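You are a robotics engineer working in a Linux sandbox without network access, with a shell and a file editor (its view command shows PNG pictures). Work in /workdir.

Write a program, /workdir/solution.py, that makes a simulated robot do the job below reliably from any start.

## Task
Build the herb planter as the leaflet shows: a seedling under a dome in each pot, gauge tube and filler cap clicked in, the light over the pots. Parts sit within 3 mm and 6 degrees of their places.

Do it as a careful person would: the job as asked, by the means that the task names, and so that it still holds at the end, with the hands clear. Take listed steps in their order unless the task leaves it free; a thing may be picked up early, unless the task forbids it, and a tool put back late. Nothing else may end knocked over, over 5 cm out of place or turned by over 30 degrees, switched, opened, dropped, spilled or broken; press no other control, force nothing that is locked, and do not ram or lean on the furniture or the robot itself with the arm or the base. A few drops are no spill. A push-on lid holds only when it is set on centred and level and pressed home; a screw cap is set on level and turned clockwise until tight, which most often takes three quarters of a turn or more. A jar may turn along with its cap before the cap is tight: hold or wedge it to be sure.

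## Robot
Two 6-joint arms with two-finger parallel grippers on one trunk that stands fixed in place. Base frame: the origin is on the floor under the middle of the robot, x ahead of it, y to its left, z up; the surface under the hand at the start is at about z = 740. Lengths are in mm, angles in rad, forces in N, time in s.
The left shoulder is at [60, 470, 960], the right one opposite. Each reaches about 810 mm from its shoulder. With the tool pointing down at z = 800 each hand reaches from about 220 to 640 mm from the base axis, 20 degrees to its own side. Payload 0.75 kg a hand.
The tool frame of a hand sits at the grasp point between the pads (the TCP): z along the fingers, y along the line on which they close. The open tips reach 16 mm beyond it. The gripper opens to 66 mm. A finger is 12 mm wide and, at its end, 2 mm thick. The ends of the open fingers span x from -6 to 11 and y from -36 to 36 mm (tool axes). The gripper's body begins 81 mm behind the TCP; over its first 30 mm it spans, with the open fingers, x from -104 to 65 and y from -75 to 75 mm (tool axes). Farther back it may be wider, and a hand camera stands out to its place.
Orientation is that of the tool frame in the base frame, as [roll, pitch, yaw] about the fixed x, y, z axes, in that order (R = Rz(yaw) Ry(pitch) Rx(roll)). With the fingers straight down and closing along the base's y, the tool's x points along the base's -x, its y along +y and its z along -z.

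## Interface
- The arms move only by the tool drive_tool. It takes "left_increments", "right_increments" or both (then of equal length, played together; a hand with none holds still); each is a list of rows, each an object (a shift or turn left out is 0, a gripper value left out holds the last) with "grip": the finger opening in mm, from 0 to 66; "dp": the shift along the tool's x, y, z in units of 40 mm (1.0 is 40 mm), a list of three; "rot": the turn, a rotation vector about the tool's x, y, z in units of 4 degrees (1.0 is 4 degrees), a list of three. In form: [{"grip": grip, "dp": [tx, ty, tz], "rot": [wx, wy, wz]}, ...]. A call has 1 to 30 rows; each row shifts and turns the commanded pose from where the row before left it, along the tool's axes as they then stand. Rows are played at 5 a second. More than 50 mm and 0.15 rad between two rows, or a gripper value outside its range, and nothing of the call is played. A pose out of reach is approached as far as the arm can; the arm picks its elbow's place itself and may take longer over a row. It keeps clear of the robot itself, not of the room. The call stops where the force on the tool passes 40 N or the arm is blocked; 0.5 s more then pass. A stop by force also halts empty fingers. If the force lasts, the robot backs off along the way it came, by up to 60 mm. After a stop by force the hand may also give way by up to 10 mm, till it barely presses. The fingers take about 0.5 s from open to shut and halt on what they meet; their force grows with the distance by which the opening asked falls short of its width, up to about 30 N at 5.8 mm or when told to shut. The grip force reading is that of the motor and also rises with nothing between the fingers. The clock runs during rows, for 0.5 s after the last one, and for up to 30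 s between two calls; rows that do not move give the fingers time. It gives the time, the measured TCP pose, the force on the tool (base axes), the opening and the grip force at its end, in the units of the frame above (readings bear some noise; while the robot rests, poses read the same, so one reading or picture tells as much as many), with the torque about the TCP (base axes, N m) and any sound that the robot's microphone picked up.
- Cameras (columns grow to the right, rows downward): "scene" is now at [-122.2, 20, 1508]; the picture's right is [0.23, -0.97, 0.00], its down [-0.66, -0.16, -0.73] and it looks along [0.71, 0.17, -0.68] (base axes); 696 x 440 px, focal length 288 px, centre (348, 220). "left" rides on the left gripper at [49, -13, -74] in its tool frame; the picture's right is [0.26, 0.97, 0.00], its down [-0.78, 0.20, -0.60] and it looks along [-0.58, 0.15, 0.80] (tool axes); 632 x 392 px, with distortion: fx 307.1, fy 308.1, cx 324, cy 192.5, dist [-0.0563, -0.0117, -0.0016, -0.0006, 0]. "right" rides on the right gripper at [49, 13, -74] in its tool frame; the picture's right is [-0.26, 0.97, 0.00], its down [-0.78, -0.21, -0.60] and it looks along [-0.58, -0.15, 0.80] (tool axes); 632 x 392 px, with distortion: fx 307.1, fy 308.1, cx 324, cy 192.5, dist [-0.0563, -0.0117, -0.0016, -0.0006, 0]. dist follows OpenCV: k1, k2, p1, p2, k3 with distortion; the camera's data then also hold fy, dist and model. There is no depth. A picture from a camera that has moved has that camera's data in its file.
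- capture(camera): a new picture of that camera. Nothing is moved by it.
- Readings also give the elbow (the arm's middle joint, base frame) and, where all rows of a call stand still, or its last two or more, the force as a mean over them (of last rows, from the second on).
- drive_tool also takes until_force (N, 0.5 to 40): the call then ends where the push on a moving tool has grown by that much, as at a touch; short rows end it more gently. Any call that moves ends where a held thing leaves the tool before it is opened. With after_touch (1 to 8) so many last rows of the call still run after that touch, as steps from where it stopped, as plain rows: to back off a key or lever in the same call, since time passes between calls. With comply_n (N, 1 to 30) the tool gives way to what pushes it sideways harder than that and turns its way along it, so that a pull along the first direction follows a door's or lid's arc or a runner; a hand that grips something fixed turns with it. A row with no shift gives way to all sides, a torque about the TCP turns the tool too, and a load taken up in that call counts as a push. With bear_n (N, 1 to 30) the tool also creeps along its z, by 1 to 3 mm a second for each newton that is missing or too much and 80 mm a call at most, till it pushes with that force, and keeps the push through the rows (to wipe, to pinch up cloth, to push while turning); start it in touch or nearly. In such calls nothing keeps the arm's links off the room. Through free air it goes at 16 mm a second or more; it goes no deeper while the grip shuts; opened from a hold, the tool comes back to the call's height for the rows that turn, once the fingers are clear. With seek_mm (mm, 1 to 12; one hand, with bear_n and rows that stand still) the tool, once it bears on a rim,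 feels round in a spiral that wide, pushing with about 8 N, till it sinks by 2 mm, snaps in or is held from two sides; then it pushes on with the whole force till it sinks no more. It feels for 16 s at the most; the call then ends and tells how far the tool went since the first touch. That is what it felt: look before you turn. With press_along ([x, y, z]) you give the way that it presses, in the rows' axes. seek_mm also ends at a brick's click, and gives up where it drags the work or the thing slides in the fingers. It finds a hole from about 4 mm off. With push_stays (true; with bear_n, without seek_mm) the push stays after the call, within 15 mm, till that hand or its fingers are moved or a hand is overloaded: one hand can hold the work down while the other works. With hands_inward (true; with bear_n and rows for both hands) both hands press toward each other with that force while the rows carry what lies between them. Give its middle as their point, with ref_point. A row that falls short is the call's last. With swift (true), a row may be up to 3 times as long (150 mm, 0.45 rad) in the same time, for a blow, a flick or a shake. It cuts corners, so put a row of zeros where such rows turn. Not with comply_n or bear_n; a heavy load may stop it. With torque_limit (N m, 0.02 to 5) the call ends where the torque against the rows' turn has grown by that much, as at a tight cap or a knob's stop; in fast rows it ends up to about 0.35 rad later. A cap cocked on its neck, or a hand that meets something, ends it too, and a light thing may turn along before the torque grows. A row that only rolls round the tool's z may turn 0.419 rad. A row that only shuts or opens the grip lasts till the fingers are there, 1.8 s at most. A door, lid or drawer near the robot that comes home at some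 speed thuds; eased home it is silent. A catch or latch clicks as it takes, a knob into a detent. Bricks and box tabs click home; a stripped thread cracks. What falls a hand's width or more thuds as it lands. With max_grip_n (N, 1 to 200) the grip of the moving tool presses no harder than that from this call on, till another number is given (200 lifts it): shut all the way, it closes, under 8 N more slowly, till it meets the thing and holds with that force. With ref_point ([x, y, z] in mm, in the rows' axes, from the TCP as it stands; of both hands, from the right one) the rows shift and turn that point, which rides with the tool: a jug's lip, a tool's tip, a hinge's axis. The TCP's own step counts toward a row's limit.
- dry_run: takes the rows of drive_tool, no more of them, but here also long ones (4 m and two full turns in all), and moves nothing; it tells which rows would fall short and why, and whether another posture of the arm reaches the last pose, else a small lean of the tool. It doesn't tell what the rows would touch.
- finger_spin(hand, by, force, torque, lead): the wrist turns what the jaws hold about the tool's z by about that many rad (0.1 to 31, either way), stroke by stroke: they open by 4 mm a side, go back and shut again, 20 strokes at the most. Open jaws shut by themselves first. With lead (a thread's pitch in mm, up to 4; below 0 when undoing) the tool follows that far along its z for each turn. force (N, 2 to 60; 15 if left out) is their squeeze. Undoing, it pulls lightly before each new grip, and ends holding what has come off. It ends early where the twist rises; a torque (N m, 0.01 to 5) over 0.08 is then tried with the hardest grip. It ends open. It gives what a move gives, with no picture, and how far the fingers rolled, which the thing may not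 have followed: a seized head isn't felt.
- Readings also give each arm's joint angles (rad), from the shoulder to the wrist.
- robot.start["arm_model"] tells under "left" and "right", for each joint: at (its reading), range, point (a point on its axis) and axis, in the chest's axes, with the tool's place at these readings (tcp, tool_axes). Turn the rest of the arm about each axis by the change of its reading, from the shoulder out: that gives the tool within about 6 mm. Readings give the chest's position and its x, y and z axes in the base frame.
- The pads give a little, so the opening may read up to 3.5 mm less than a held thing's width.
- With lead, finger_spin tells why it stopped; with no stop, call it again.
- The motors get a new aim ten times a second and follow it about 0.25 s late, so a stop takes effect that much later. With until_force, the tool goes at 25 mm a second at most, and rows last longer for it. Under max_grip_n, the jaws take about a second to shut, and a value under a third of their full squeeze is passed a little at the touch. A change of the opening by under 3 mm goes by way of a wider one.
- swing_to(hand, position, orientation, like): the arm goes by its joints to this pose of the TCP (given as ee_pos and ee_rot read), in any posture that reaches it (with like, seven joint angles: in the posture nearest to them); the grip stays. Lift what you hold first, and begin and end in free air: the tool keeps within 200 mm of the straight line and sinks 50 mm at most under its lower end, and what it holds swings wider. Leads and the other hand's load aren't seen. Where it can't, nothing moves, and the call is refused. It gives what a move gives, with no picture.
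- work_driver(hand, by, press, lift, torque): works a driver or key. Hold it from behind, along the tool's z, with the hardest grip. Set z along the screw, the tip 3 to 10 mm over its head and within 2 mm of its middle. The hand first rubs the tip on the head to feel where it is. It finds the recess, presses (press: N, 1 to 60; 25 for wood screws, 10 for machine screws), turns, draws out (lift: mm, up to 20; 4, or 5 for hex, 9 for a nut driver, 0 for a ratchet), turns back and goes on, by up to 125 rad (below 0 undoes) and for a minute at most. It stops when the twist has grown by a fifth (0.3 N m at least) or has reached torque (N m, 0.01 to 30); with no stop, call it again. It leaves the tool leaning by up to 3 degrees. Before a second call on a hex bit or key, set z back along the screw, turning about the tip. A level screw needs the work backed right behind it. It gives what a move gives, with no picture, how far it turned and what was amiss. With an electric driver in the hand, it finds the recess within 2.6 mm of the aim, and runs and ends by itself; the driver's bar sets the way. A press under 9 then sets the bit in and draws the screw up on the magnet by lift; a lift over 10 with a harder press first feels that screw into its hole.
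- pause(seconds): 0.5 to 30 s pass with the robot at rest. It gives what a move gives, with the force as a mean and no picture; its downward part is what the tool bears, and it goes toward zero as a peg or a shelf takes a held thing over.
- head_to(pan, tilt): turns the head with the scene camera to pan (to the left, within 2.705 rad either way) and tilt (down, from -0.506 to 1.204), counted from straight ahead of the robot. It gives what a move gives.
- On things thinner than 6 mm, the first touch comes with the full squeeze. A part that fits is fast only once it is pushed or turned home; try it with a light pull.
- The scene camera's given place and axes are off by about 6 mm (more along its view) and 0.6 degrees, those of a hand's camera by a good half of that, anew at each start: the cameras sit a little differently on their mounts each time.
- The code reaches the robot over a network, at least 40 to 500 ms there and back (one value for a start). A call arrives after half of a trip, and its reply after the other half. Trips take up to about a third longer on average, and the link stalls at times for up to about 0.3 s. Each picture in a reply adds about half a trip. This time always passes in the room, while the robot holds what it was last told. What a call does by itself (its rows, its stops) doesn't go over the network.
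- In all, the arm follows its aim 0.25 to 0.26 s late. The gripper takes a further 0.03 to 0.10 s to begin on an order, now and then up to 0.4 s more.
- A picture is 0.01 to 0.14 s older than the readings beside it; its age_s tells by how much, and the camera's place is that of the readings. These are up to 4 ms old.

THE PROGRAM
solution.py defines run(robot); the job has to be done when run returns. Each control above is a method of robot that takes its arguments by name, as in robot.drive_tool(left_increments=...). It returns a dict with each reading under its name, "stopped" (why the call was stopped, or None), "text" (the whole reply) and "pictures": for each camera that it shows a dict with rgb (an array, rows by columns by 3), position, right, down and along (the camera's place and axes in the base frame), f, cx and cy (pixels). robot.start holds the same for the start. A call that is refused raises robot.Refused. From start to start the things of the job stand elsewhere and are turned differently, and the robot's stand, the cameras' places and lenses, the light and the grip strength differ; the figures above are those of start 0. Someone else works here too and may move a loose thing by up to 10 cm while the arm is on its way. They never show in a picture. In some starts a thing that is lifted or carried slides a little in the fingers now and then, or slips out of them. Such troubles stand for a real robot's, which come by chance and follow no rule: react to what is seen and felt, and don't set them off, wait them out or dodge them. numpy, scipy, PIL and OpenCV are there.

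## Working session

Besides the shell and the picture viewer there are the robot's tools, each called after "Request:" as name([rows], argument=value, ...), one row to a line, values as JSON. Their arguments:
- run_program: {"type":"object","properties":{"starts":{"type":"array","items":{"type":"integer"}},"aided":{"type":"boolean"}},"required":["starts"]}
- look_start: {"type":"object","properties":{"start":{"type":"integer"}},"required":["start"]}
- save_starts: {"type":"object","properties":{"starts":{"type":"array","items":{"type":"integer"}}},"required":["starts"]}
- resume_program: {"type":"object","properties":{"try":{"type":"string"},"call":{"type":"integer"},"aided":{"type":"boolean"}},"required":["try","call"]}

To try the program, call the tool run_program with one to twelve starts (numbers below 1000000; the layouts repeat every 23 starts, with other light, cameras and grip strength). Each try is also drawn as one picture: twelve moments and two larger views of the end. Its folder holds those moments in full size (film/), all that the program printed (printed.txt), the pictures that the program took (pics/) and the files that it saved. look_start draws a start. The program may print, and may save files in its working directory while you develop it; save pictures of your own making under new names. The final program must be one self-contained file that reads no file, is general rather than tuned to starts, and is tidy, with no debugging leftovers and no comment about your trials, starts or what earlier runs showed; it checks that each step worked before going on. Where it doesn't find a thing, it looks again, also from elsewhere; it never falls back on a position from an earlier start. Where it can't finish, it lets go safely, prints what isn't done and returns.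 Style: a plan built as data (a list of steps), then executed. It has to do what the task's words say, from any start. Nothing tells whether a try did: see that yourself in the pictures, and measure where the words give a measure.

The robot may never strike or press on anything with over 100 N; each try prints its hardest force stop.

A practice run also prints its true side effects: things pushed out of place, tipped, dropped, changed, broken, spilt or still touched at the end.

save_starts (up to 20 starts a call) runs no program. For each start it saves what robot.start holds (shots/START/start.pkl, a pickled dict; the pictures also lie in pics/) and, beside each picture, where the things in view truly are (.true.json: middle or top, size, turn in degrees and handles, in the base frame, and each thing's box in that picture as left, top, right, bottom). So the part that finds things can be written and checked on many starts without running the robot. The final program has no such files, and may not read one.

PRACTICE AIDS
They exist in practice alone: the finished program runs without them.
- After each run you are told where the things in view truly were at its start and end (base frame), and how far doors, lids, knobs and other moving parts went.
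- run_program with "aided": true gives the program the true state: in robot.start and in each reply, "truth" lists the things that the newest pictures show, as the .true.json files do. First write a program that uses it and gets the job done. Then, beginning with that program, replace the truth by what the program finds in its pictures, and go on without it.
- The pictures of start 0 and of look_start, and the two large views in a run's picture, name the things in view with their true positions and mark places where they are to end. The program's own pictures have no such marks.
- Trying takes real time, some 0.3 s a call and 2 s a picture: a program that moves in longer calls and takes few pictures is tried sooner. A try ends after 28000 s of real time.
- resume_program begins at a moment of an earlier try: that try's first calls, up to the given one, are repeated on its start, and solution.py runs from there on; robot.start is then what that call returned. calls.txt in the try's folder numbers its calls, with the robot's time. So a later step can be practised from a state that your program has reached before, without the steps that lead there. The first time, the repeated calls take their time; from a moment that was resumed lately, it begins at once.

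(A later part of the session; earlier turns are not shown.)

```bash
cd /workdir/dev; cat src/60_world.py src/70_arm.py
```

```text
# ---------------------------------------------------------------- the things on the table

# Ratings of a thing's edges that show it where it should be, or anywhere; and the sum with its likeness for a fallen one.
SEEN, SURE, ALIKE = 0.55, 0.7, 2.1
FLOORS = {TRAY: 4.0, TROUGH: 4.3, DECK: PLATE}


def resting(thing, shift):
    """How far a thing at rest may be from a guess at its pose."""
    height, tilt = (3.0, 2.0) if thing.shape in (DECK, LAMP, LEAFLET) or tilt_of(thing.pose) > 0.1 else (0.3, 0.1)
    return spread_of(shift, height, tilt, shift / thing.shape.radius / DEG)


class World:
    """The things whose poses are known, those that are lost or ever were, those built in by name, and the table's outline."""

    def __init__(self):
        self.things, self.lost, self.missed, self.built, self.corners = [], [], [], {}, None

    def all(self, *shapes):
        return [thing for thing in self.things if thing.shape in shapes]

    def first(self, shape):
        return next(iter(self.all(shape)), None)

    def loose(self, *shapes):
        return [thing for thing in self.all(*shapes) if thing not in self.built.values()]

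    @property
    def base(self):
        """The part by which the planter is best seen."""
        return self.built.get("deck") or self.built["trough"]

    def without(self, thing):
        return [other for other in self.things if other is not thing]

    def lose(self, thing):
        """Notes that a thing has to be looked for. The planter stays an obstacle meanwhile."""
        self.lost.append(thing)
        self.missed.append(Thing(thing.shape, thing.pose))
        if thing not in self.built.values():
            self.things = self.without(thing)

    def move(self, thing, pose):
        """Gives a thing a new pose. What is built moves as one."""
        change = motion(step_of(pose @ invert(thing.pose)))
        for other in self.built.values() if thing in self.built.values() else [thing]:
            other.pose = change @ other.pose

    def refit(self, views, thing, shift, least=15):
        """Fits a resting thing's place and turn to pictures, if they show at least so much of its edges."""
        before = thing.pose
        turning = 0.01 if thing.shape.round and tilt_of(before) < 0.2 else shift / thing.shape.radius / DEG
        fit = best_fit(thing, views, self.things, spread_of(shift, 1.0, 0.15, turning))
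        fit.step[[0, 1, 5] if fit.rating > SEEN and fit.seen > least else slice(None)] = 0
        fit.update()
        after, thing.pose = thing.pose, before
        self.move(thing, after)
        return fit

    def coloured(self, views, thing, *colours):
        """How well the pictures match a thing's marks of these colours; 0.5 if they show none of them."""
        matches = []
        for view, (colour, marks) in itertools.product(views, thing.shape.marks):
            if colour in colours:
                points = carry(thing.pose, marks)
                matches += list(view.look_up(colour, view.project(points[view.shows(points, self.without(thing))])) / 255)
        return np.mean(matches or [0.5])

    def find_table(self, view):
        xs, ys = np.arange(100, 1000, 4), np.arange(-1000, 1000, 4)
        spots = lattice(xs, ys, [TABLE])
        blue = ndimage.binary_opening(view.look_up("blue", view.project(spots)).reshape(len(xs), len(ys)) > 160, iterations=2)
        labels = ndimage.label(ndimage.binary_dilation(blue, iterations=3))[0] * blue
        sizes = np.bincount(labels[blue])
        top = spots[(sizes > 0.05 * sizes.sum())[labels.ravel()], :2]
        self.corners = cv2.boxPoints(cv2.minAreaRect(top.astype(np.float32))).astype(float)

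    def inland(self, points):
        """How far the points lie inside the table's edge."""
        sides = np.roll(self.corners, -1, 0) - self.corners
        normals = sides[:, ::-1] * (-1, 1) / np.linalg.norm(sides, axis=1)[:, None]
        return (points[..., :2] @ normals.T - (self.corners * normals).sum(1)).min(-1)

    def ground(self, spots, floors=FLOORS):
        """The spots, each at the height of the table or of the highest floor that covers it."""
        spots = np.c_[spots[:, :2], np.full(len(spots), TABLE)]
        for thing in self.all(*floors):
            inside = (np.abs(carry(invert(thing.pose), spots)[:, :2]) < thing.shape.high[:2]).all(1)
            spots[inside, 2] = np.maximum(spots[inside, 2], thing.pose[2, 3] + FLOORS[thing.shape])
        return spots

    def spots(self, grain, margin=0.0, near=None, floors=FLOORS):
        """A grid of spots on the table, perhaps only those near a point."""
        spots = lattice(*(np.arange(low + grain / 2, high, grain) for low, high in zip(self.corners.min(0), self.corners.max(0))))
        spots = spots[self.inland(spots) > margin]
        return self.ground(spots if near is None else spots[np.linalg.norm(spots - near[:2], axis=1) < 170], floors)

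    def overlaps(self, thing):
        """Whether a thing would stand where a known one does."""
        inner = carry(thing.pose, thing.shape.middle + 0.75 * (thing.shape.skin - thing.shape.middle))
        shapes = (TRAY, TROUGH, LEAFLET) if thing.shape is TRAY else set(STOCK) - {TRAY}
        return any(other.distance(inner).min() < 0 or length(other.middle - thing.middle) < 25
                   for other in self.all(*shapes) if other is not thing)

    def distrust(self, views, thing):
        """What speaks against a find: that the pictures show only its fringe, or that it was missed there more than once."""
        missed = sum(other.shape is thing.shape and length(other.middle - thing.middle) < 15 for other in self.missed)
        inner = carry(thing.pose, (thing.shape.middle + thing.shape.skin[::7]) / 2)
        return 0.25 * max(missed - 1, 0) + 0.4 * all(view.shows(inner).mean() < 0.7 for view in views)

    def search(self, shape, views, count=1, fallen=False, near=None, bar=0.0):
        """Adds up to count more things of one shape that the views show; fallen ones may lie anyhow, also on the planter."""
        floors = () if shape is TRAY else FLOORS if fallen else (TRAY,)
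        spots = self.spots(shape.grain, 0.6 * (shape.high - shape.middle)[:2].min(), near, floors)
        spots = spots[(np.linalg.norm(spots[:, None] - list(SHOULDER.values()), axis=2) < 930).any(1)]
        solid = [thing for thing in self.things if thing.shape not in floors]
        for thing in solid if shape.grain < 5 else self.all(TROUGH, LEAFLET, shape):
            spots = spots[thing.distance(spots + 10 * UP) > 5]
        areas = {view: view.unexplained(solid, self.all(*floors)) for view in views}
        rated, found, step = [], [], 0.7 * shape.grain
        bare = spots[:, 2] == TABLE
        for stance, level in itertools.product(shape.stances[:None if fallen else 1], np.unique(bare)):
            for pose in scan(shape, stance, views, areas, spots[bare == level], count + 7):
                thing = Thing(shape, pose)
                fit = Fit(thing, resting(thing, 2 * shape.grain))
                snap(fit, views, np.array([0, 0, step / shape.radius, step, step, 0]), areas)
                if not self.overlaps(fit.thing):
                    adjust(views, [fit], self.things, (4, 3, 2))
                    templates = [Template(view, fit.thing, areas[view]) for view in views]
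                    rated.append((fit.rating + likeness(templates, np.eye(4)[None], 1.0)[0] - self.distrust(views, thing), fit))
        for merit, fit in sorted(rated, key=lambda pair: -pair[0]):
            log("candidate", shape.name, fit.thing.middle, round(tilt_of(fit.thing.pose) / DEG), "%.2f rating %.2f seen %.0f" % (merit, fit.rating, fit.seen))
            if merit > bar and fit.rating > SURE and fit.seen > 20 * bar and len(found) < count and not self.overlaps(fit.thing):
                found.append(fit.thing)
                self.things.append(fit.thing)

    def refine(self, views, reaches, shift=3.0):
        """Fits the cameras and all things to each other."""
        fits = [Fit(thing, resting(thing, shift)) for thing in self.things]
        adjust(views, fits, self.things, reaches, calibrate=True)
        return fits

    def turn_trough(self, views):
        """Settles at which end of the trough the float's well stands."""
        trough = self.first(TROUGH)
        poses, edges = (trough.pose, trough.pose @ turned(z=math.pi)), []
        for trough.pose in poses:
            outlines = [Outline(view, trough, self.things).near((*GAUGE, 42), 20) for view in views]
            edges.append(sum(outline.measure(2).support()[0] for outline in outlines if len(outline.points)))
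        trough.pose = poses[int(np.argmax(edges))]

    def calibrate(self, overview, views):
        """Finds the large things in the head's picture, and calibrates the arms on them."""
        self.find_table(overview)
        for shape in (TROUGH, LEAFLET, DECK, LAMP):
            self.search(shape, [overview])
        if not self.all(TROUGH):
            raise Trouble("the trough is not to be seen")
        shifts = []
        for calibration in dict.fromkeys(view.calibration for view in views):
            own = [view for view in views if view.calibration is calibration]
            find_mount(own)
            shifts.append(align(own, self.things))
        move = frame((*np.mean(shifts, 0), 0))
        for thing in self.things:
            thing.pose = move @ thing.pose
        overview.given = move @ overview.given
        overview.update()
        views = [overview, *views]
        self.refine(views, (14, 10, 7, 5), 15.0)
        self.turn_trough(views)
        self.things = self.without(self.first(LEAFLET))
        self.refine(views, (5, 4, 3), 10.0)
        self.search(LEAFLET, views)
        self.refine(views, (5, 4, 3), 10.0)
        self.find_table(overview)

    def take_stock(self, views):
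        """Finds the other things, the plain ones first, and betters the calibration with each group."""
        for group in ((TRAY,), (POT, SEEDLING), (CAP, FLOAT, POST, DOME, TUBE)):
            for shape in group:
                self.search(shape, views, STOCK[shape])
            fits = self.refine(views, (4, 3, 2))
        self.things = [fit.thing for fit in fits if fit.rating > SURE or fit.thing.shape is TROUGH]
        if self.missing():
            self.complete(views)
            self.refine(views, (4, 3, 2))
        if len(self.things) < sum(STOCK.values()) - 3:
            raise Trouble("several parts are not to be seen")
        self.built["trough"] = self.first(TROUGH)
        self.lost = [Thing(shape, self.base.pose) for shape in self.missing() if shape not in (TRAY, LEAFLET)]

    def missing(self):
        return [shape for shape, count in STOCK.items() if len(self.all(shape)) < count]

    def complete(self, views, near=None, bar=ALIKE):
        """Looks for what is missing, also lying down or upside down."""
        for shape in self.missing():
            self.search(shape, views, STOCK[shape] - len(self.all(shape)), True, near, bar)

    def find_seated(self, views):
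        """Takes up a lost part that lies in its seat, as built in if it sits right there."""
        for step in PLAN:
            if step.name not in self.built and step.on in self.built and step.shape in self.missing():
                thing = Thing(step.shape, None)
                rating, sits = self.fit_seated(views, step, thing)
                new = all(length(other.middle - thing.middle) > 15 for other in self.all(step.shape))
                if new and rating > SURE + 0.1 * (step.shape is POT):
                    self.things.append(thing)
                    self.built.update({step.name: thing} if sits else {})

    def fit_seated(self, views, step, thing):
        """Fits a part near its seat. Gives the rating, and whether the part sits there for all that the pictures show.

        An empty hole looks like a part sunk below its seat, and an empty pot like a seedling without leaves.
        """
        seat, fits = self.built[step.on].pose @ step.seat, []
        for spread in (spread_of(2, 2.5, 3, 2), spread_of(4, 6, 9, 4)):
            thing.pose = seat
            fits.append(best_fit(thing, views, self.things, spread))
        fit = fits[1] if fits[1].rating > fits[0].rating + 0.08 else fits[0]
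        fit.update()
        off = invert(seat) @ thing.pose
        if off[2, 3] < -6 or self.coloured(views, thing, "green") < 0.3:
            return 0.0, False
        sideways, up, lean = step.slack
        near = length(off[:3, 3] / (sideways, sideways, up)) < 1 and tilt_of(off) < lean * DEG
        sits = fits[0].seen < 20 or (fit.rating > SEEN and near)
        if sits:
            thing.pose = seat
        return fit.rating, sits

    def find_planter(self, views):
        """Finds the planter again after it was moved, and tells whether the views show it."""
        base, rated = self.base, []
        before, areas = base.pose, {view: view.layer("open") for view in views}
        spots = self.spots(base.shape.grain / 2, near=base.middle) * (1, 1, 0) + before[2, 3] * UP
        for pose in [before] + scan(base.shape, np.eye(4), views, areas, spots, 4):
            self.move(base, upright(*pose[:3, 3], yaw_of(before) + wrapped(yaw_of(pose) - yaw_of(before), math.pi)))
            rated.append((self.refit(views, base, 12.0).rating, base.pose))
        rating, pose = max(rated, key=lambda pair: pair[0])
        self.move(base, pose if rating > SEEN else before)
        return rating > SEEN

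    def review(self, views, near, bar):
        """Drops the loose things that the views do not show where they were, and looks for all that is lost."""
        if self.base in self.lost and self.find_planter(views):
            self.lost = [thing for thing in self.lost if thing is not self.base]
        self.find_seated(views)
        fits = [Fit(thing, resting(thing, 3.0)) for thing in self.loose(*STOCK) if thing.shape not in (TRAY, LEAFLET)]
        adjust(views, fits, self.things, (4, 3, 2))
        for fit in fits:
            if fit.seen < 30 or fit.rating < SURE:
                fit.thing.pose = fit.guess
            if fit.seen > 30 and fit.rating < SEEN:
                self.lose(fit.thing)
        self.complete(views, near, bar)
        self.lost = [thing for thing in self.lost if thing is self.base or thing.shape in self.missing()]
# ---------------------------------------------------------------- an arm

OPEN = 66.0
SPAN = 590.0
STIFFNESS = 1000 * np.array([43, 265, 227, 10.4, 37, 10.4])
FRICTION = 3.5
PLAY = np.array([8, 32, 14, 11, 13, 11]) / 1000


def wrist_of(poses):
    return poses[..., :3, 3] - HAND * poses[..., :3, 2]


def between(start, end, share):
    return start @ motion(share * step_of(invert(start) @ end))


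class Arm:
    """One arm. Its poses are true ones; the readings and the command follow from the calibration.

    load is the thing in its fingers, hold that thing's pose in the tool's axes, and width the gap on it.
    Catches that are heard to snap in or pop out are added to sounds, with the place of the hand.
    """

    def __init__(self, robot, side, sounds):
        self.robot, self.side, self.sounds, self.width = robot, side, sounds, 0.0
        self.load = self.hold = self.gripped = self.route = self.view = None
        self.take(robot.start)
        self.command = self.reading
        self.calibration = Calibration(side, invert(self.reading) @ View(robot.start["pictures"][side]).given)

    def take(self, reply):
        attitude = Rotation.from_euler("xyz", reply[f"{self.side}_ee_rot"]).as_matrix()
        self.reading = frame(reply[f"{self.side}_ee_pos"], attitude)
        self.gap, self.push = reply[f"{self.side}_finger_gap"], reply[f"{self.side}_contact_force"][2]
        self.sounds += [(sound, self.reading[:3, 3]) for sound in re.findall(r"\b(snap|pop)", reply["text"])]
        if self.load:
            self.load.pose = self.pose @ self.hold

    @property
    def pose(self):
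        return self.calibration.true_pose(self.reading)

    @property
    def emptied(self):
        return bool(self.load) and self.gap < self.width / 2

    def miss(self, pose):
        """How far the foot of the load, or else the TCP, is from where it would be at a true pose of the tool."""
        return ((self.pose - pose) @ (self.hold if self.load else np.eye(4)))[:3, 3]

    def look(self):
        self.view = View(self.robot.capture(camera=self.side)["pictures"][self.side], self.calibration, self.gap)
        return self.view

    def drive(self, commands, grip=None, rest=1, **options):
        """Plays one row for each commanded pose, and then some that stand still."""
        rows, last = [], self.command
        for command in list(commands) + [commands[-1] if len(commands) else last] * rest:
            step, last = step_of(invert(last) @ command), command
            rows.append({"dp": (step[3:] / 40).tolist(), "rot": (step[:3] / (4 * DEG)).tolist()})
        if grip is not None:
            rows[0]["grip"] = float(np.clip(grip, 0, OPEN))
        reply = self.robot.drive_tool(**{f"{self.side}_increments": rows}, **options)
        self.take(reply)
        self.command = self.reading if reply["stopped"] or "out of reach" in reply["text"] else last
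        if self.emptied:
            raise Trouble(f"the {self.load.shape.name} slipped out")
        if reply["stopped"]:
            raise Trouble(f"the {self.side} hand stopped: {reply['stopped']}")

    def ease(self, command, pace, rest=1):
        """Takes the command straight to a pose close by, in rows of about pace mm."""
        step = step_of(invert(self.command) @ command)
        count = int(np.clip(max(length(step[3:]), 200 * length(step[:3])) / pace + 2, 2, 26))
        self.drive([self.command @ motion(step * (k + 1) / count) for k in range(count)], rest=rest)

    def aim_for(self, pose):
        """The joint angles to command for a true pose close by, if each joint goes on lagging as it does now."""
        command, reading, wanted = inverse(self.side, np.array([self.command, self.reading, self.calibration.reading_for(pose)]))
        return command + wrapped(wanted - reading)

    def command_for(self, pose):
        return forward(self.side, self.aim_for(pose))[0]

    def nudge(self, pose, height):
        """Goes to a height over a true pose close by. Every joint arrives as in a descent, with its play taken up."""
        start, aim = inverse(self.side, self.command), self.aim_for(raised(pose, height))
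        falling = np.subtract(*inverse(self.side, np.array([raised(pose, -1), pose])))
        back = aim - PLAY * np.where(falling > -1e-4, 1, -1)
        count = 2 + int(min(np.abs(wrapped(back - start)).max() / 0.025, 20))
        joints = list(np.linspace(start, start + wrapped(back - start), count + 1)[1:])
        joints += [back + share * (aim - back) for share in (0.5, 0.8, 1)]
        self.drive([forward(self.side, own)[0] for own in joints])
        self.heed(pose, height)

    def hangs(self, pose, height, tolerance):
        return length((self.miss(pose) - height * UP) * (1, 1, 0.3)) < tolerance

    def heed(self, pose, height):
        if self.push > 8 and self.miss(pose)[2] > height + 4:
            raise Trouble(f"something is in the way of the {self.side} hand")

    def settle(self, pose, height, tolerance):
        """Nudges the tool till it hangs straight over a true pose."""
        miss = 0 * UP
        for gain in (1.0, 0.9, 0.7, 0.6, 0.5, 0.6, 0.5):
            self.nudge(frame((1 - gain) * miss) @ pose, height)
            miss = self.miss(pose) - height * UP
            if self.hangs(pose, height, tolerance):
                break

    def lower(self, pose, height, tolerance=math.inf):
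        """Goes straight down to a height over a true pose, stopping at anything that it meets."""
        start = self.miss(pose)[2]
        for stage in np.linspace(start, height, 2 + int(abs(start - height) / 15))[1:]:
            self.ease(self.command_for(raised(pose, stage)), 4)
            self.heed(pose, stage)
            log("lowered", self.miss(raised(pose, stage)))
        if not self.hangs(pose, height, tolerance):
            self.settle(pose, height, tolerance)

    def within_reach(self, pose):
        out = wrist_of(pose) - SHOULDER[self.side]
        return frame(-out * max(0, 1 - SPAN / length(out))) @ pose

    def way(self, poses):
        """Poses close together along a way through the given ones, which goes by the joints in between."""
        joints = [inverse(self.side, pose) for pose in poses]
        result = []
        for start, end, first, last in zip(poses, poses[1:], joints, joints[1:]):
            count = 2 + int(max(np.abs(last - first).max() / 0.04, length(end[:3, 3] - start[:3, 3]) / 12))
            for share in np.arange(1, count + 1) / count:
                if np.abs(last - first)[[0, 3, 5]].max() < 0.3:
                    result.append(between(start, end, share))
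                else:
                    pose = forward(self.side, first + share * (last - first))[0]
                    result.append(self.within_reach(raised(pose, start[2, 3] + share * (end - start)[2, 3] - pose[2, 3])))
        return result

    def follow(self, poses, grip=None, pace=None):
        """Goes through the true poses, easing in and out; pace is the longest row in mm."""
        pace = pace or (30 if self.load else 42)
        commands = [self.command] + self.way([self.command] + [self.calibration.reading_for(pose) for pose in poses])
        steps = np.array([step_of(invert(a) @ b) for a, b in zip(commands, commands[1:])])
        sizes = np.maximum(np.linalg.norm(steps[:, 3:], axis=1), 320 * np.linalg.norm(steps[:, :3], axis=1))
        marks = np.r_[0, np.cumsum(sizes)] / pace
        calls = 1 + int(marks[-1] / 25)
        count = 3 + int(marks[-1] / calls + 0.999)
        speeds = np.minimum(np.minimum(np.arange(1, count + 1), np.arange(count, 0, -1)), 3.0)
        for call in range(calls):
            places = np.interp((call + np.cumsum(speeds) / speeds.sum()) * marks[-1] / calls, marks, np.arange(len(marks)))
            indices = np.minimum(places.astype(int), len(steps) - 1)
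            self.drive([commands[i] @ motion((place - i) * steps[i]) for i, place in zip(indices, places)], grip)

    def bent(self, force):
        """The change of the command by which the soft joints push the tool straight down with a force."""
        joints = inverse(self.side, self.reading)
        pose, axes = forward(self.side, joints)
        torques = axes.T @ np.r_[np.cross(pose[:3, 3], UP), UP] * -force
        return forward(self.side, joints + torques / STIFFNESS)[0] @ invert(pose)

    def rise(self, height):
        """Goes straight up after a descent, first taking up the joints' friction."""
        start = self.bent(-2 * FRICTION) @ self.command
        stages = [self.within_reach(raised(start, stage)) for stage in np.linspace(0, height, 3 + int(height / 7))[1:]]
        self.drive([between(self.command, start, 0.5), start, *stages])

    def touch(self, depth, force=3.0):
        """Creeps down till the load bears on something, and gives the command at which it just rests there."""
        start, height = self.command, self.reading[2, 3]
        down = (self.command_for(raised(self.pose, -depth)) - start)[:3, 3] / depth
        for _ in range(4):
            before = self.reading[2, 3]
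            rows = min(30, 7 + int((depth - height + before) / 1.8))
            self.drive([], rest=rows, bear_n=force, press_along=(down @ start[:3, :3]).tolist())
            if height - self.reading[2, 3] > depth - 8 or before - self.reading[2, 3] < 7:
                break
        rest = frame(down * (height - self.reading[2, 3])) @ start
        self.command = raised(rest, -force - 2)
        return rest

    def press(self, rest, force):
        """Presses straight down from the command at which the load rests, and gives the one at which it then does."""
        height = self.reading[2, 3]
        self.ease(self.bent(force) @ rest, 3, rest=3)
        return raised(rest, min(0, self.reading[2, 3] - height))

    def grip(self, gap):
        self.drive([], gap, rest=3)

    def reset(self):
        """Gives the arm an absolute aim in free air, so that its command is known again."""
        aim = self.within_reach(raised(self.reading, 15))
        orientation = Rotation.from_matrix(aim[:3, :3]).as_euler("xyz").tolist()
        self.take(self.robot.swing_to(hand=self.side, position=aim[:3, 3].tolist(), orientation=orientation))
        self.command = aim
```

```bash
cd /workdir/dev; cat harness.py stub.py final.py; (timeout 560 python psim.py 0 > /tmp/psim0.txt 2>&1 &) ; (timeout 560 python psim.py 1 > /tmp/psim1.txt 2>&1 &) ; sleep 1
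```

```text
import os; os.environ['OMP_NUM_THREADS']=os.environ['OPENBLAS_NUM_THREADS']='1'
import sys,pickle,time,glob; sys.path.insert(0,'/workdir/dev')
import sol; from sol import *
np.set_printoptions(suppress=True,linewidth=200,precision=1)
def draw(view,things,scene,z=1.5):
    im=view.rgb[...,::-1].copy(); m=view.layer('open'); im[(m==0)&(cv2.dilate(m,np.ones((3,3)))>0)]=(255,0,255)
    im=cv2.resize(im,None,fx=z,fy=z,interpolation=cv2.INTER_CUBIC)
    for t in things:
        o=Outline(view,t,scene)
        if not len(o.points): continue
        o.measure(2); ok=(o.strength>0)&(abs(o.misses())<1.1)
        for u,k in zip((view.project(carry(t.pose,o.points))+.5)*z-.5,ok):
            cv2.circle(im,tuple(np.rint(u*8).astype(int).tolist()),8,(0,255,255) if k else (0,0,255),-1,cv2.LINE_AA,3)
    return im
CMD={}
class Rec:
    def __init__(s,robot,n=0):
        s.r=robot; s.start=robot.start; s.Refused=robot.Refused; s.n=n; s.truth={}; s.last=robot.start; s.file=open('trace.txt','w',buffering=1); s.pic=0; s.raw=[]
    def log(s,*a): print(*a,file=s.file)
    def __getattr__(s,name):
        def call(**kw):
            d=getattr(s.r,name)(**kw); s.n+=1
            if name=='capture':
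                s.pic=s.n; s.truth=d.get('truth'); s.log(s.n,'capture',kw['camera'])
            else:
                s.last=d; s.raw.append((s.n,name,kw,{k:v for k,v in d.items() if k not in ('pictures','truth')},CMD.get('c'))); side=kw.get('hand') or ('left' if 'left_increments' in kw else 'right'); rows=kw.get(side+'_increments',[])
                extra=[l for l in d['text'].split('\n') if not l.startswith(('left_','right_','clock','chest','head pan')) and 'joints allow' not in l]
                s.log(s.n,'%.0fs'%d['clock'],side[0],len(rows),{k:(np.round(v,2).tolist()) for k,v in kw.items() if not k.endswith('increments') and k!='hand'} or '',np.array(d[side+'_ee_pos']),'F',np.array(d[side+'_contact_force']),'gap',d[side+'_finger_gap'],d[side+'_grip_force'],' | '.join(extra))
            return d
        return call
REC=None
def log(*a):
    if REC and a[0]!='candidate': REC.log('   ',*a)
def save(b,name):
    r=b.robot; b.robot=None; b.head_poses=None
    for a in b.arms:
        a.robot=None
        if a.view: a.view.forget()
    pickle.dump((b,r.n),open(f'cp_{name}.pkl'.replace(' ','_'),'wb')); b.robot=r
    for a in b.arms: a.robot=r
    pickle.dump(r.raw,open('raw.pkl','wb')); log('CHECKPOINT',name,r.n); pass
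def begin(robot,resume=None):
    global REC
    REC=Rec(robot)
    if resume:
        b,REC.n=pickle.load(open(resume,'rb')); b.robot=REC
        if not hasattr(b,'sounds'): b.sounds=[('snap',b.world.built[n].pose[:3,3]) for n in ('filler cap','gauge tube') if n in b.world.built]
        for a in b.arms: a.robot=REC; a.sounds=b.sounds
    else: b=Builder(REC)
    return b
FITS={}
def dump(b,view,fit,tag):
    if not REC: return
    FITS.setdefault(REC.pic,[]).append(fit.thing)
    cv2.imwrite(f'v{REC.pic:04d}.jpg',draw(view,FITS[REC.pic],b.world.things))
    layers=view.layers; view.layers={}; pickle.dump((view,[(t.shape.name,t.pose) for t in b.world.things]),open(f'v{REC.pic:04d}.pkl','wb')); view.layers=layers
    t=fit.thing; tr=[x for x in REC.truth or [] if t.shape.name.split()[-1]==x['name'].split()[-1] or (t.shape is LAMP and x['name']=='grow light')]
    e=min((t.middle-x['centre'] for x in tr),key=length,default='')
    log(tag,t.shape.name,'step',fit.step[:3]/DEG,fit.step[3:],'rating %.2f seen %.0f'%(fit.rating,fit.seen),'vs truth',e)
def wrap(cls,name,after):
    f=getattr(cls,name)
    def g(*a,**k):
        r=f(*a,**k); after(r,*a,**k); return r
    setattr(cls,name,g)
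class B: pass
World.missed=[]
def _refit(fit,w,views,*a,**k):
    b=B(); b.world=w; dump(b,views[-1],fit,'refit')
wrap(World,'refit',_refit)
def _review(r,w,views,*a,**k):
    if not REC: return
    cv2.imwrite(f'v{REC.pic:04d}.jpg',draw(views[-1],w.things,w.things))
    log('reviewed; lost',[t.shape.name for t in w.lost],'missing',[s.name for s in w.missing()],'not upright',[(t.shape.name,t.middle.round().tolist(),round(tilt_of(t.pose)/DEG)) for t in w.things if tilt_of(t.pose)>.1 and t.shape is not LEAFLET])
wrap(World,'review',_review)
_rev=World.review
def review(w,views,*a):
    for v in views: v.forget()
    pickle.dump((w,views,a),open(f'review{REC.pic:04d}.pkl','wb')); return _rev(w,views,*a)
World.review=review
wrap(Builder,'fit_load',lambda fit,b,arm,view,*a,**k:dump(b,view,fit,'load'))
wrap(Arm,'nudge',lambda r,arm,pose,h:log('miss',arm.miss(raised(pose,h)),turn_of(arm.pose@invert(pose))/DEG))
_drive=Arm.drive
def drive(arm,*a,**k):
    CMD['c']=arm.command; return _drive(arm,*a,**k)
Arm.drive=drive
def show_route(r):
    t=r.start@r.grasp; e=r.end@r.grasp
    log('route %.1f'%r.cost,r.thing.shape.name,r.final,r.arm.side,'tilt %.0f'%(math.acos(-r.grasp[2,2])/DEG),'q',inverse(r.arm.side,t).round(2).tolist(),inverse(r.arm.side,e).round(2).tolist())
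SH={s.name:s for s in STOCK}
def _shape(n): return SH[n]
Shape.__reduce__=lambda s:(_shape,(s.name,))
SH['footprint']=FOOTPRINT
sol.log,sol.dump,sol.show_route=log,dump,show_route

def _seated(r,w,views,step,thing,*a):
    log('verdict',step.name,'rating %.2f'%r[0],r[1])
wrap(World,'fit_seated',_seated)
_bf=sol.best_fit
def best_fit(thing,views,scene,spread,anchor=None):
    fit=_bf(thing,views,scene,spread,anchor); who=sys._getframe(1).f_code.co_name
    if who in ('fit_seated','fit_lean'):
        b=B(); b.world=B(); b.world.things=scene; dump(b,views[-1],fit,who)
    return fit
sol.best_fit=best_fit
_work=Builder.work
class Stop(Exception): pass
UNTIL=[None]
def work(b,move,*a):
    name=a[0].name if a else move.__name__
    if a and b.done(a[0]): return True
    r=_work(b,move,*a)
    if r: save(b,name)
    else: log('FAILED',name); print('FAILED',name)
    if name==UNTIL[0]: raise Stop
    return r
Builder.work=work
def finish(b,site=False,until=None):
    UNTIL[0]=until
    try:
        if site: b.work(b.site_trough)
        b.build()
    except Stop: pass
    b.work(b.withdraw); print('undone',b.undone(),'cpu %.0f'%time.process_time())
def whole(robot,until=None):
    b=begin(robot)
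    if b.work(b.survey): finish(b,True,until)
def resume(robot,run,name,until=None):
    finish(begin(robot,glob.glob(f'/workdir/runs/{run}*/cp_{name}.pkl')[0]),name=='survey',until)
import fcntl,ctypes,gc
def locked(name):
    f0=getattr(World,name)
    def g(w,*a):
        files=[open(f'/tmp/survey{k}.lock','w') for k in range(3)]; got=None
        with open('/tmp/surveyq.lock','w') as q:
            fcntl.flock(q,fcntl.LOCK_EX)
            while got is None:
                for f in files:
                    try: fcntl.flock(f,fcntl.LOCK_EX|fcntl.LOCK_NB); got=f; break
                    except OSError: pass
                else:
                    import select; select.select([],[],[],1.0)
        try: return f0(w,*a)
        finally:
            for v in [*a[:-1],*a[-1]]: v.forget()
            gc.collect(); ctypes.CDLL('libc.so.6').malloc_trim(0)
            for f in files: f.close()
    setattr(World,name,g)
locked('calibrate'); locked('take_stock')
import sys; sys.path.insert(0,'/workdir/dev')
from harness import *
def run(robot):
    whole(robot)
"""Writes the self-contained program: sol.py without the logging calls."""
import re,sys,ast
out=[l for l in open('/workdir/dev/sol.py').read().split('\n') if not re.match(r'\s*(log|show_route|dump)\(',l)]
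src='\n'.join(out); ast.parse(src); assert not re.search(r'(?<![.\w])(log|show_route|dump)\(',src)
open(sys.argv[1],'w').write(src); print(len(out),'lines; longest',max(map(len,out)))
```

```bash
cd /workdir/dev; cat src/80_planning.py
```

```text
# ---------------------------------------------------------------- choosing grasps and ways

TIP, PAD = 15.0, 2.0
TIGHT = 20.0
STAND = np.array([195.0, 845.0])


def hand_points(gap):
    """Points over a hand in the tool's axes, and how much room each of them needs."""
    sections = np.array([(-76, -21, 21, 6, 30), (-52, -26, 29, 6, 30), (-36, -18, 20, 4, 25), (-20, -12, 16, 2, 17),
                         (0, -6, 12, 0, 8), (TIP, -5, 10, 0, 2)])
    parts = []
    for z in (TIP, 10, 4, -3, -11, -20, -28, -36, -44, -52, -64, -76):
        x0, x1, y0, y1 = (np.interp(z, sections[:, 0], column) for column in sections[:, 1:].T)
        parts += [lattice(np.linspace(x0, x1, 4), sign * (gap / 2 + np.array([y0, y1])), [z]) for sign in (1, -1)]
    boxes = (((-22, 22, 4), (-78, 78, 11), (-103, -77, 2)), ((38, 70, 3), (-30, 30, 4), (-102, -72, 2)),
             ((-112, -40, 5), (-24, 24, 4), (-141, -94, 3)), ((-35, 35, 3), (-35, 35, 3), (-235, -125, 4)))
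    points = np.vstack(parts + [lattice(*(np.linspace(*axis) for axis in box)) for box in boxes])
    return points, np.interp(points[:, 2], (-70, -10, TIP), (8, 2, 0))


def room_for(points, things, floor=TABLE):
    """How far each point is from the table, from the robot's own stand and from the nearest of the things."""
    flat = points.reshape(-1, 3)
    room = np.minimum(flat[:, 2] - floor, (flat[:, ::2] - STAND).max(1))
    low, high = flat.min(0), flat.max(0)
    for thing in things:
        if length(thing.middle - np.clip(thing.middle, low, high)) < thing.shape.radius + 45:
            local = carry(invert(thing.pose), flat)
            near = np.flatnonzero(((local > thing.shape.low - 45) & (local < thing.shape.high + 45)).all(1))
            room[near] = np.minimum(room[near], thing.shape.distance(local[near]))
    return room.reshape(points.shape[:-1])


def placed(poses, points):
    return points @ poses[:, :3, :3].transpose(0, 2, 1) + poses[:, None, :3, 3]


def excess(values, limit, unit):
    return (np.maximum(values - limit, 0) / unit) ** 2


def strain(arm, poses):
    """How awkward each tool pose is for the arm; infinite beyond its limits."""
    span = np.linalg.norm(wrist_of(poses) - SHOULDER[arm.side], axis=-1)
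    joints = inverse(arm.side, poses) - arm.calibration.values[:6]
    lean, roll, bend = joints[..., 1], np.abs(joints[..., [3, 5]]).max(-1), joints[..., 4]
    cost = excess(span, 545, 35) + excess(-span, -260, 40)
    cost = cost + excess(lean, 1.1, 0.08) + excess(-bend, -0.6, 0.25) + excess(roll, 0.5, 2.5)
    return np.where((span < SPAN) & (span > 170) & (lean < 1.21) & (bend > 0.17) & (bend < 2.05) & (roll < 2.95), cost, np.inf)


def crowding(poses, gap, things, rises=(0,)):
    """How tight it is for the hand at each pose and straight above it; infinite where it would strike."""
    points, needs = hand_points(gap)
    points = placed(poses, points)
    room = np.min([room_for(points + rise * UP, things) for rise in rises], 0)
    spare = (room - needs).min(1)
    return np.where(room.min(1) > -2, excess(-spare, -6, 4) + TIGHT * (spare < 0), np.inf)


class Grip(namedtuple("Grip", "at width headings play", defaults=((0,), 16))):
    """Where the pads take a part, how thick it is there, which ways the hand may head, and how far it opens to let go."""

    def grasp(self, heading, tilt, bite):
        return tool_pose(self.at, heading * DEG, tilt * DEG) @ frame((-PAD, 0, bite - TIP))


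GRIPS = {
    TROUGH: [Grip((0, side * 62.5, 44), 3, (0, 180)) for side in (1, -1)],
    DECK: [Grip((*SOCKET, 29), 25.4, (0, 180))],
    POT: [Grip((0, 0, 49.5), 49.4, play=8)],
    SEEDLING: [Grip((0, 0, 52), 32.4, play=10)],
    DOME: [Grip((0, 0, 24), 42.8, play=10)],
    TUBE: [Grip((0, 0, 45), 17)],
    CAP: [Grip((0, 0, 14.5), 34.4)],
    FLOAT: [Grip((0, 0, 81), 5.5)],
    POST: [Grip((0, 0, 95), 16)],
    LAMP: [Grip((0, 0, 14), 25.6, (-90, 90)), Grip((0, 0, 23), 25.6, (0, 180))],
}
TILTS = (-45, -20, -10, 0, 8, 16, 24, 32, 39, 45, 50, 53, 56, 59)
Route = namedtuple("Route", "cost thing arm grip grasp start end final", defaults=(False,))


def turns_of(shape, free=False):
    """The turns about its own axis that leave a part as it is; with free, any turns."""
    step = 15 * DEG if free or shape.round else shape.period
    return np.array([turned(z=angle) for angle in np.arange(0, 2 * math.pi - 1e-6, step)])


def best_turns(arm, poses, grasps, gap, things, rise):
    """For each grasp, which of a part's like poses suits the arm best, and at what cost."""
    tools = poses[None] @ grasps[:, None]
    costs = np.maximum(strain(arm, tools), strain(arm, raised(tools, rise)))
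    costs[np.abs(tools[..., 2, 1]) > 0.2] = np.inf
    possible = np.isfinite(costs)
    if possible.any():
        costs[possible] += crowding(tools[possible], gap, things, (0, 14, 32))
    return costs.min(1), poses[costs.argmin(1)]


def find_route(arms, others, thing, ends, rise=40.0):
    """The arm and grasp that best take a thing from where it is to one of the end poses, among the other things."""
    starts, routes = thing.pose @ turns_of(thing.shape), []
    for arm, grip in itertools.product(arms, GRIPS[thing.shape]):
        choices = lattice(grip.headings, TILTS, [7.0] if tilt_of(thing.pose) < 0.5 else [7.0, 2.0])
        grasps = np.array([grip.grasp(*choice) for choice in choices])
        costs, picks = best_turns(arm, starts, grasps, min(grip.width + 14, OPEN), others, 40.0)
        _, tilts, bites = choices.T
        costs += np.where(tilts > 0, tilts / 22, np.minimum(tilts / -10, 3)) ** 2 + 2 * (bites < 7)
        able = np.isfinite(costs)
        if able.any():
            placing, places = best_turns(arm, ends, grasps[able], grip.width + grip.play, others, rise)
            for cost, grasp, start, end in zip(costs[able] + placing, grasps[able], picks[able], places):
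                routes.append(Route(cost, thing, arm, grip, grasp, start, end))
    return cheapest(routes)


def cheapest(routes):
    return min((route for route in routes if route and route.cost < np.inf), key=lambda route: route.cost, default=None)


def find_outlook(arm, world, points, like, distances=(150, 190, 240), skip=()):
    """A tool pose, turned much like a given one, from which the hand's camera has a clear view of the points."""
    middle, heading = points.mean(0), math.atan2(-like[0, 1], like[1, 1])
    mount, sight = arm.calibration.mount, np.array([0, -0.27, 0.96])
    choices = lattice(np.arange(-180, 180, 20), (-10, 5, 20, 35), distances)
    poses = np.array([tool_pose(middle, heading + swing * DEG, tilt * DEG) @ frame(-carry(mount, sight * distance))
                      for swing, tilt, distance in choices])
    costs = strain(arm, poses) + (choices[:, 0] / 60) ** 2 + (choices[:, 1] / 25) ** 2 + (choices[:, 2] - distances[0]) / 50
    things, rated = world.without(arm.load), []
    nearby = [thing for thing in things if thing not in skip and length(thing.middle - middle) < thing.shape.radius + 150]
    for index in np.argsort(costs):
        if costs[index] >= min(rated, default=(np.inf,))[0]:
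            break
        cost = costs[index] + crowding(raised(poses[index, None], -15), OPEN, things)[0]
        if cost < np.inf:
            eye = (poses[index] @ mount)[:3, 3]
            hidden = [thing.hides(points, eye) for thing in nearby]
            rated.append((cost + 12 * np.any(hidden + [np.zeros(len(points))], 0).mean(), index))
    return poses[min(rated)[1]] if rated else None


def find_way(arm, world, goal, gap, descent=24):
    """Poses that lead the hand and its load up, over the things, and down to the goal."""
    start, points = arm.pose, hand_points(gap)[0][::2]
    if arm.load:
        points = np.vstack([points, carry(arm.hold, arm.load.shape.skin)])
    near = length(goal[:3, 3] - start[:3, 3]) < 130
    floor = TABLE + max((thing.shape.high[2] for thing in world.lost), default=0)
    for height in np.arange(min(start[2, 3], goal[2, 3]), 1150, 12):
        ends = [arm.within_reach(raised(pose, max(least, height - pose[2, 3]))) for pose, least in ((start, 0), (goal, descent))]
        room = room_for(placed(np.array(ends[:1] + arm.way(ends)), points), world.without(arm.load), floor)
        if room.min() > (28 if near else 40):
            break
    return ends + [goal]


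# ---------------------------------------------------------------- choosing places

RELAY = 3.0
SMALL = (POT, SEEDLING, DOME, TUBE, CAP, FLOAT)
FOOTPRINT = Shape("footprint", [TROUGH.prisms[0]], ())
ELBOW_ROOM = Shape("elbow room", [disc(-150, 150, 115)], ())


def reach_cost(side, points):
    """The cost of the lean that an arm needs to work at each point."""
    distance = np.linalg.norm(points[..., :2] - SHOULDER[side][:2], axis=-1)
    return np.where(distance < 705, excess(distance, 530, 100) + excess(-distance, -260, 40), np.inf)


def nearest_side(point):
    return min(SHOULDER, key=lambda side: length(point - SHOULDER[side]))


def glide(start, end, count=9):
    """Poses from one on the table to another, shifted and turned evenly."""
    turning = wrapped(yaw_of(end) - yaw_of(start))
    return np.array([upright(*(start + share * (end - start))[:3, 3], yaw_of(start) + share * turning)
                     for share in np.linspace(0, 1, count)])


def find_spots(world, thing, sides, kept=()):
    """Free spots where a part can stand within reach of the given arms, best first."""
    spots, size = world.spots(15, 45), thing.shape.high[:2].max()
    solid = [Thing(FOOTPRINT, other.pose) if other.shape is TROUGH else other
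             for other in world.without(thing) if other.shape is not TRAY]
    room = np.min([other.distance(spots + 10 * UP) for other in solid + list(kept)], 0) - size
    rims = [np.abs(TRAY.prisms[1].distance(carry(invert(tray.pose), spots) + 1000 * UP)) for tray in world.all(TRAY)]
    costs = sum(reach_cost(side, spots) for side in sides) + excess(-room, -50, 14)
    costs += np.linalg.norm(spots - thing.middle, axis=1) / 400
    costs[(room < 18) | (np.min(rims, 0, initial=np.inf) < size + 8)] = np.inf
    while costs.min() < np.inf:
        spot = spots[costs.argmin()]
        costs[np.linalg.norm(spots - spot, axis=1) < 50] = np.inf
        yield frame(spot)


def routes_aside(arms, world, thing, sides, kept=(), stances=(np.eye(4),)):
    """Routes that set a part down on free spots."""
    for spot, stance in itertools.product(itertools.islice(find_spots(world, thing, sides, kept), 7), stances):
        ends = spot @ turns_of(thing.shape, free=True) @ stance
        if stance[2, 2] < 0.5:
            ends = (ends[:, None] @ turns_of(thing.shape)).reshape(-1, 4, 4)
        route = find_route(arms, world.without(thing), thing, ends)
        if route:
            yield route


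def find_rest(arm, world):
    """A pose on the table in which the arm can leave its load as it holds it, or else the one it came from."""
    for spot in itertools.islice(find_spots(world, arm.load, [arm.side]), 7):
        ends = spot @ turns_of(arm.load.shape, free=True)
        cost, end = best_turns(arm, ends, invert(arm.hold)[None], arm.gap + 8, world.without(arm.load), 40.0)
        if cost[0] < np.inf:
            return end[0]
    return arm.route.start


def find_move(arms, world, parts, ends, rise):
    """The next move toward getting one of the parts to one of the end poses, by way of the table if that is easier."""
    best = cheapest(find_route(arms, world.without(part), part, ends, rise) for part in parts)
    best, detours = best and best._replace(final=True), []
    able = [side for side in SHOULDER if reach_cost(side, ends[0, :3, 3]) < np.inf]
    for part in parts if not best or best.cost > 2 * RELAY else ():
        for sides in dict.fromkeys((nearest_side(part.middle), side) for side in able):
            for first in routes_aside(arms, world, part, sides):
                second = find_route(arms, world.without(part), Thing(part.shape, first.end), ends, rise)
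                best = cheapest([best, second and first._replace(cost=first.cost + RELAY + second.cost)])
                detours.append(first)
    for part in parts if not best else ():
        lying = [stance for stance in part.shape.stances if abs(stance[2, 2]) < 0.5] if part.pose[2, 2] < -0.5 else []
        detours += routes_aside(arms, world, part, [nearest_side(part.middle)], stances=lying)
    best = best or cheapest(detours)
    return best if best and best.cost < TIGHT else find_clearing(arms, world, parts) or best


def find_clearing(arms, world, parts):
    """A route that takes away what stands closest to one of the parts."""
    pairs = [(length(other.middle - part.middle), other) for part in parts for other in world.loose(*SMALL) if other not in parts]
    for distance, other in sorted(pairs, key=lambda pair: pair[0]):
        kept = [Thing(ELBOW_ROOM, frame(part.middle)) for part in parts]
        route = distance < 140 and cheapest(routes_aside(arms, world, other, [nearest_side(other.middle)], kept))
        if route:
            return route
    return None


def seats_on(trough):
    seats = {"trough": trough}
    for step in PLAN:
        seats[step.name] = seats[step.on] @ step.seat
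    return seats


def swept(way, thing):
    """Whether the trough would come too near a small part on its way through these poses."""
    middles = placed(np.linalg.inv(way), thing.middle[None]) * (1, 1, 0) + 10 * UP
    return FOOTPRINT.distance(middles).min() < thing.shape.radius * 0.6 + 14


def find_sites(world):
    """For each turn of the trough, the pose where it suits the arms best, with the cost and the parts in its way."""
    trough = world.first(TROUGH)
    grid = lattice(np.arange(290, 600, 12), np.arange(-200, 200, 12), np.arange(0, 360, 15))
    poses = np.array([trough.pose] + [upright(x, y, TABLE, yaw * DEG) for x, y, yaw in grid])
    turning = wrapped(np.arctan2(poses[:, 1, 0], poses[:, 0, 0]) - yaw_of(trough.pose))
    costs, seats = RELAY * (np.arange(len(poses)) > 0) + turning**2, seats_on(poses)
    for step in PLAN:
        points = placed(seats[step.name], np.array([GRIPS[step.shape][0].at]))[:, 0]
        parts = np.array([thing.middle for thing in world.all(step.shape)] or [trough.middle])
        costs += np.min([reach_cost(side, points) + 1.5 * RELAY * (np.linalg.norm((parts - shoulder)[:, :2], axis=1) > 720).mean()
                         for side, shoulder in SHOULDER.items()], 0)
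    small = world.all(*SMALL)
    fixed = [thing for thing in world.without(trough) if thing not in small]
    outline, sites = FOOTPRINT.prisms[0].ring(8, 8)[0][::2], {None: (costs[0], trough.pose, [])}

    def room_along(way):
        return room_for(placed(way, outline), fixed, -np.inf).min()

    least = min(15, room_along(trough.pose[None]) - 1)
    for index in np.argsort(costs[1:]) + 1:
        if costs[index] >= min(site[0] for site in sites.values()) + 8:
            break
        way, yaw = glide(trough.pose, poses[index]), grid[index - 1, 2]
        if costs[index] >= sites.get(yaw, (np.inf,))[0] or world.inland(carry(way[-1], outline)).min() < 15:
            continue
        if room_along(way[-1:]) > 15 and room_along(way) > least:
            in_way = [thing for thing in small if swept(way[1:], thing)]
            if costs[index] + RELAY * len(in_way) < sites.get(yaw, (np.inf,))[0]:
                sites[yaw] = (costs[index] + RELAY * len(in_way), poses[index], in_way)
    return sorted(sites.values(), key=lambda site: site[0])


def hemmed_in(arms, world, thing, site):
    """Whether a part would be hard to get at beside a planter finished on the site."""
    seats, footprint = seats_on(site), Thing(FOOTPRINT, site)
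    if footprint.distance(thing.middle[None])[0] > 130:
        return False
    planter = [footprint] + [Thing(step.shape, seats[step.name]) for step in PLAN if step.shape in (DECK, TUBE, DOME)]
    route = find_route(arms, planter + world.all(LEAFLET), thing, thing.pose @ turns_of(thing.shape))
    return not route or route.cost > TIGHT


def find_siting_move(arms, world):
    """The next move toward having the trough where the arms can fill it, with room round it; None if it is there."""
    trough, rated = world.first(TROUGH), []

    def aside(thing, site):
        kept = [Thing(FOOTPRINT, pose) for pose in glide(trough.pose, site)]
        routes = routes_aside(arms, world, thing, [nearest_side(thing.middle)], kept)
        return next((route for route in routes if not hemmed_in(arms, world, Thing(thing.shape, route.end), site)), None)

    for cost, site, in_way in find_sites(world):
        others, seats = [thing for thing in world.without(trough) if thing not in in_way], seats_on(site)
        for step in (step for step in PLAN if step.shape not in SMALL):
            for part in world.all(step.shape):
                route = find_route(arms, [], part, seats[step.name] @ turns_of(step.shape))
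                cost += route.cost if route else 20
        if site is trough.pose:
            rated.append((cost, site, [], None))
        elif cost < min((entry[0] for entry in rated), default=np.inf):
            slide = find_route(arms, others, trough, site[None], 10)
            clearing = [aside(thing, site) for thing in in_way] if slide else [None]
            if all(clearing):
                rated.append((cost + slide.cost, site, clearing, slide))
    _, site, clearing, slide = min(rated, key=lambda entry: entry[0])
    hemmed = (aside(thing, site) for thing in world.all(*SMALL) if hemmed_in(arms, world, thing, site))
    return cheapest(clearing) or next(filter(None, hemmed), slide)
```

```bash
cd /workdir/dev; sleep 240; cat /tmp/psim0.txt /tmp/psim1.txt | cut -c1-200 | tail -40
```

```text
0 None n 21 cpu 19 pot>:l0/0.0 pot>:r0/0.0 trough>:r16/0.7
2 None n 20 cpu 28 pot>:l0/0.0 trough>:l16/1.0
4 None n 21 cpu 25 pot>:r0/0.0 dome>:r0/0.0 trough>:l8/0.2 dome:r53/10.3
6 None n 21 cpu 24 pot>:r0/0.0 pot>:r0/0.0 trough>:l16/0.7
8 None n 21 cpu 28 dome>:r0/0.0 pot>:l0/0.0 trough>:l0/0.0 cap:r45/8.1 dome:l45/7.9
10 None n 21 cpu 22 pot>:r0/0.0 dome>:l0/0.0 trough>:r8/0.6
12 None n 20 cpu 16 pot>:r0/0.0 trough>:l16/0.8
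14 None n 21 cpu 20 seedling>:r0/0.0 seedling>:r16/0.7 trough>:l0/0.0
16 None n 21 cpu 23 trough>:l0/0.0 float>:r0/4.2 tube>:r0/4.1
18 None n 21 cpu 40 seedling>:r0/0.0 pot>:l0/0.1 trough>:l24/2.1
1 None n 21 cpu 43 pot>:l0/0.0 seedling>:r8/0.1 trough>:l8/0.2 cap:r39/8.4 seedling:r53/11.0 seedling:r56/11.7
3 None n 19 cpu 14 trough>:r0/0.4
5 None n 20 cpu 22 dome>:r24/2.7 trough>:l8/0.1
7 None n 20 cpu 18 seedling>:r8/0.2 trough>:l8/0.1
9 None n 22 cpu 39 pot>:l0/0.0 pot>:r0/0.0 seedling>:r0/0.1 trough>:l0/0.0 cap:r45/7.3
11 None n 21 cpu 24 dome>:l0/0.0 dome>:r0/0.2 trough>:l0/0.0
13 None n 22 cpu 30 pot>:l0/0.0 seedling>:r0/0.0 trough>:l0/0.1 cap>:r16/12.3
15 None n 23 cpu 44 seedling>:l0/0.0 dome>:l0/0.0 trough>:l0/0.1 float>:r0/3.2 tube>:r0/3.1 pot:r50/10.3
```

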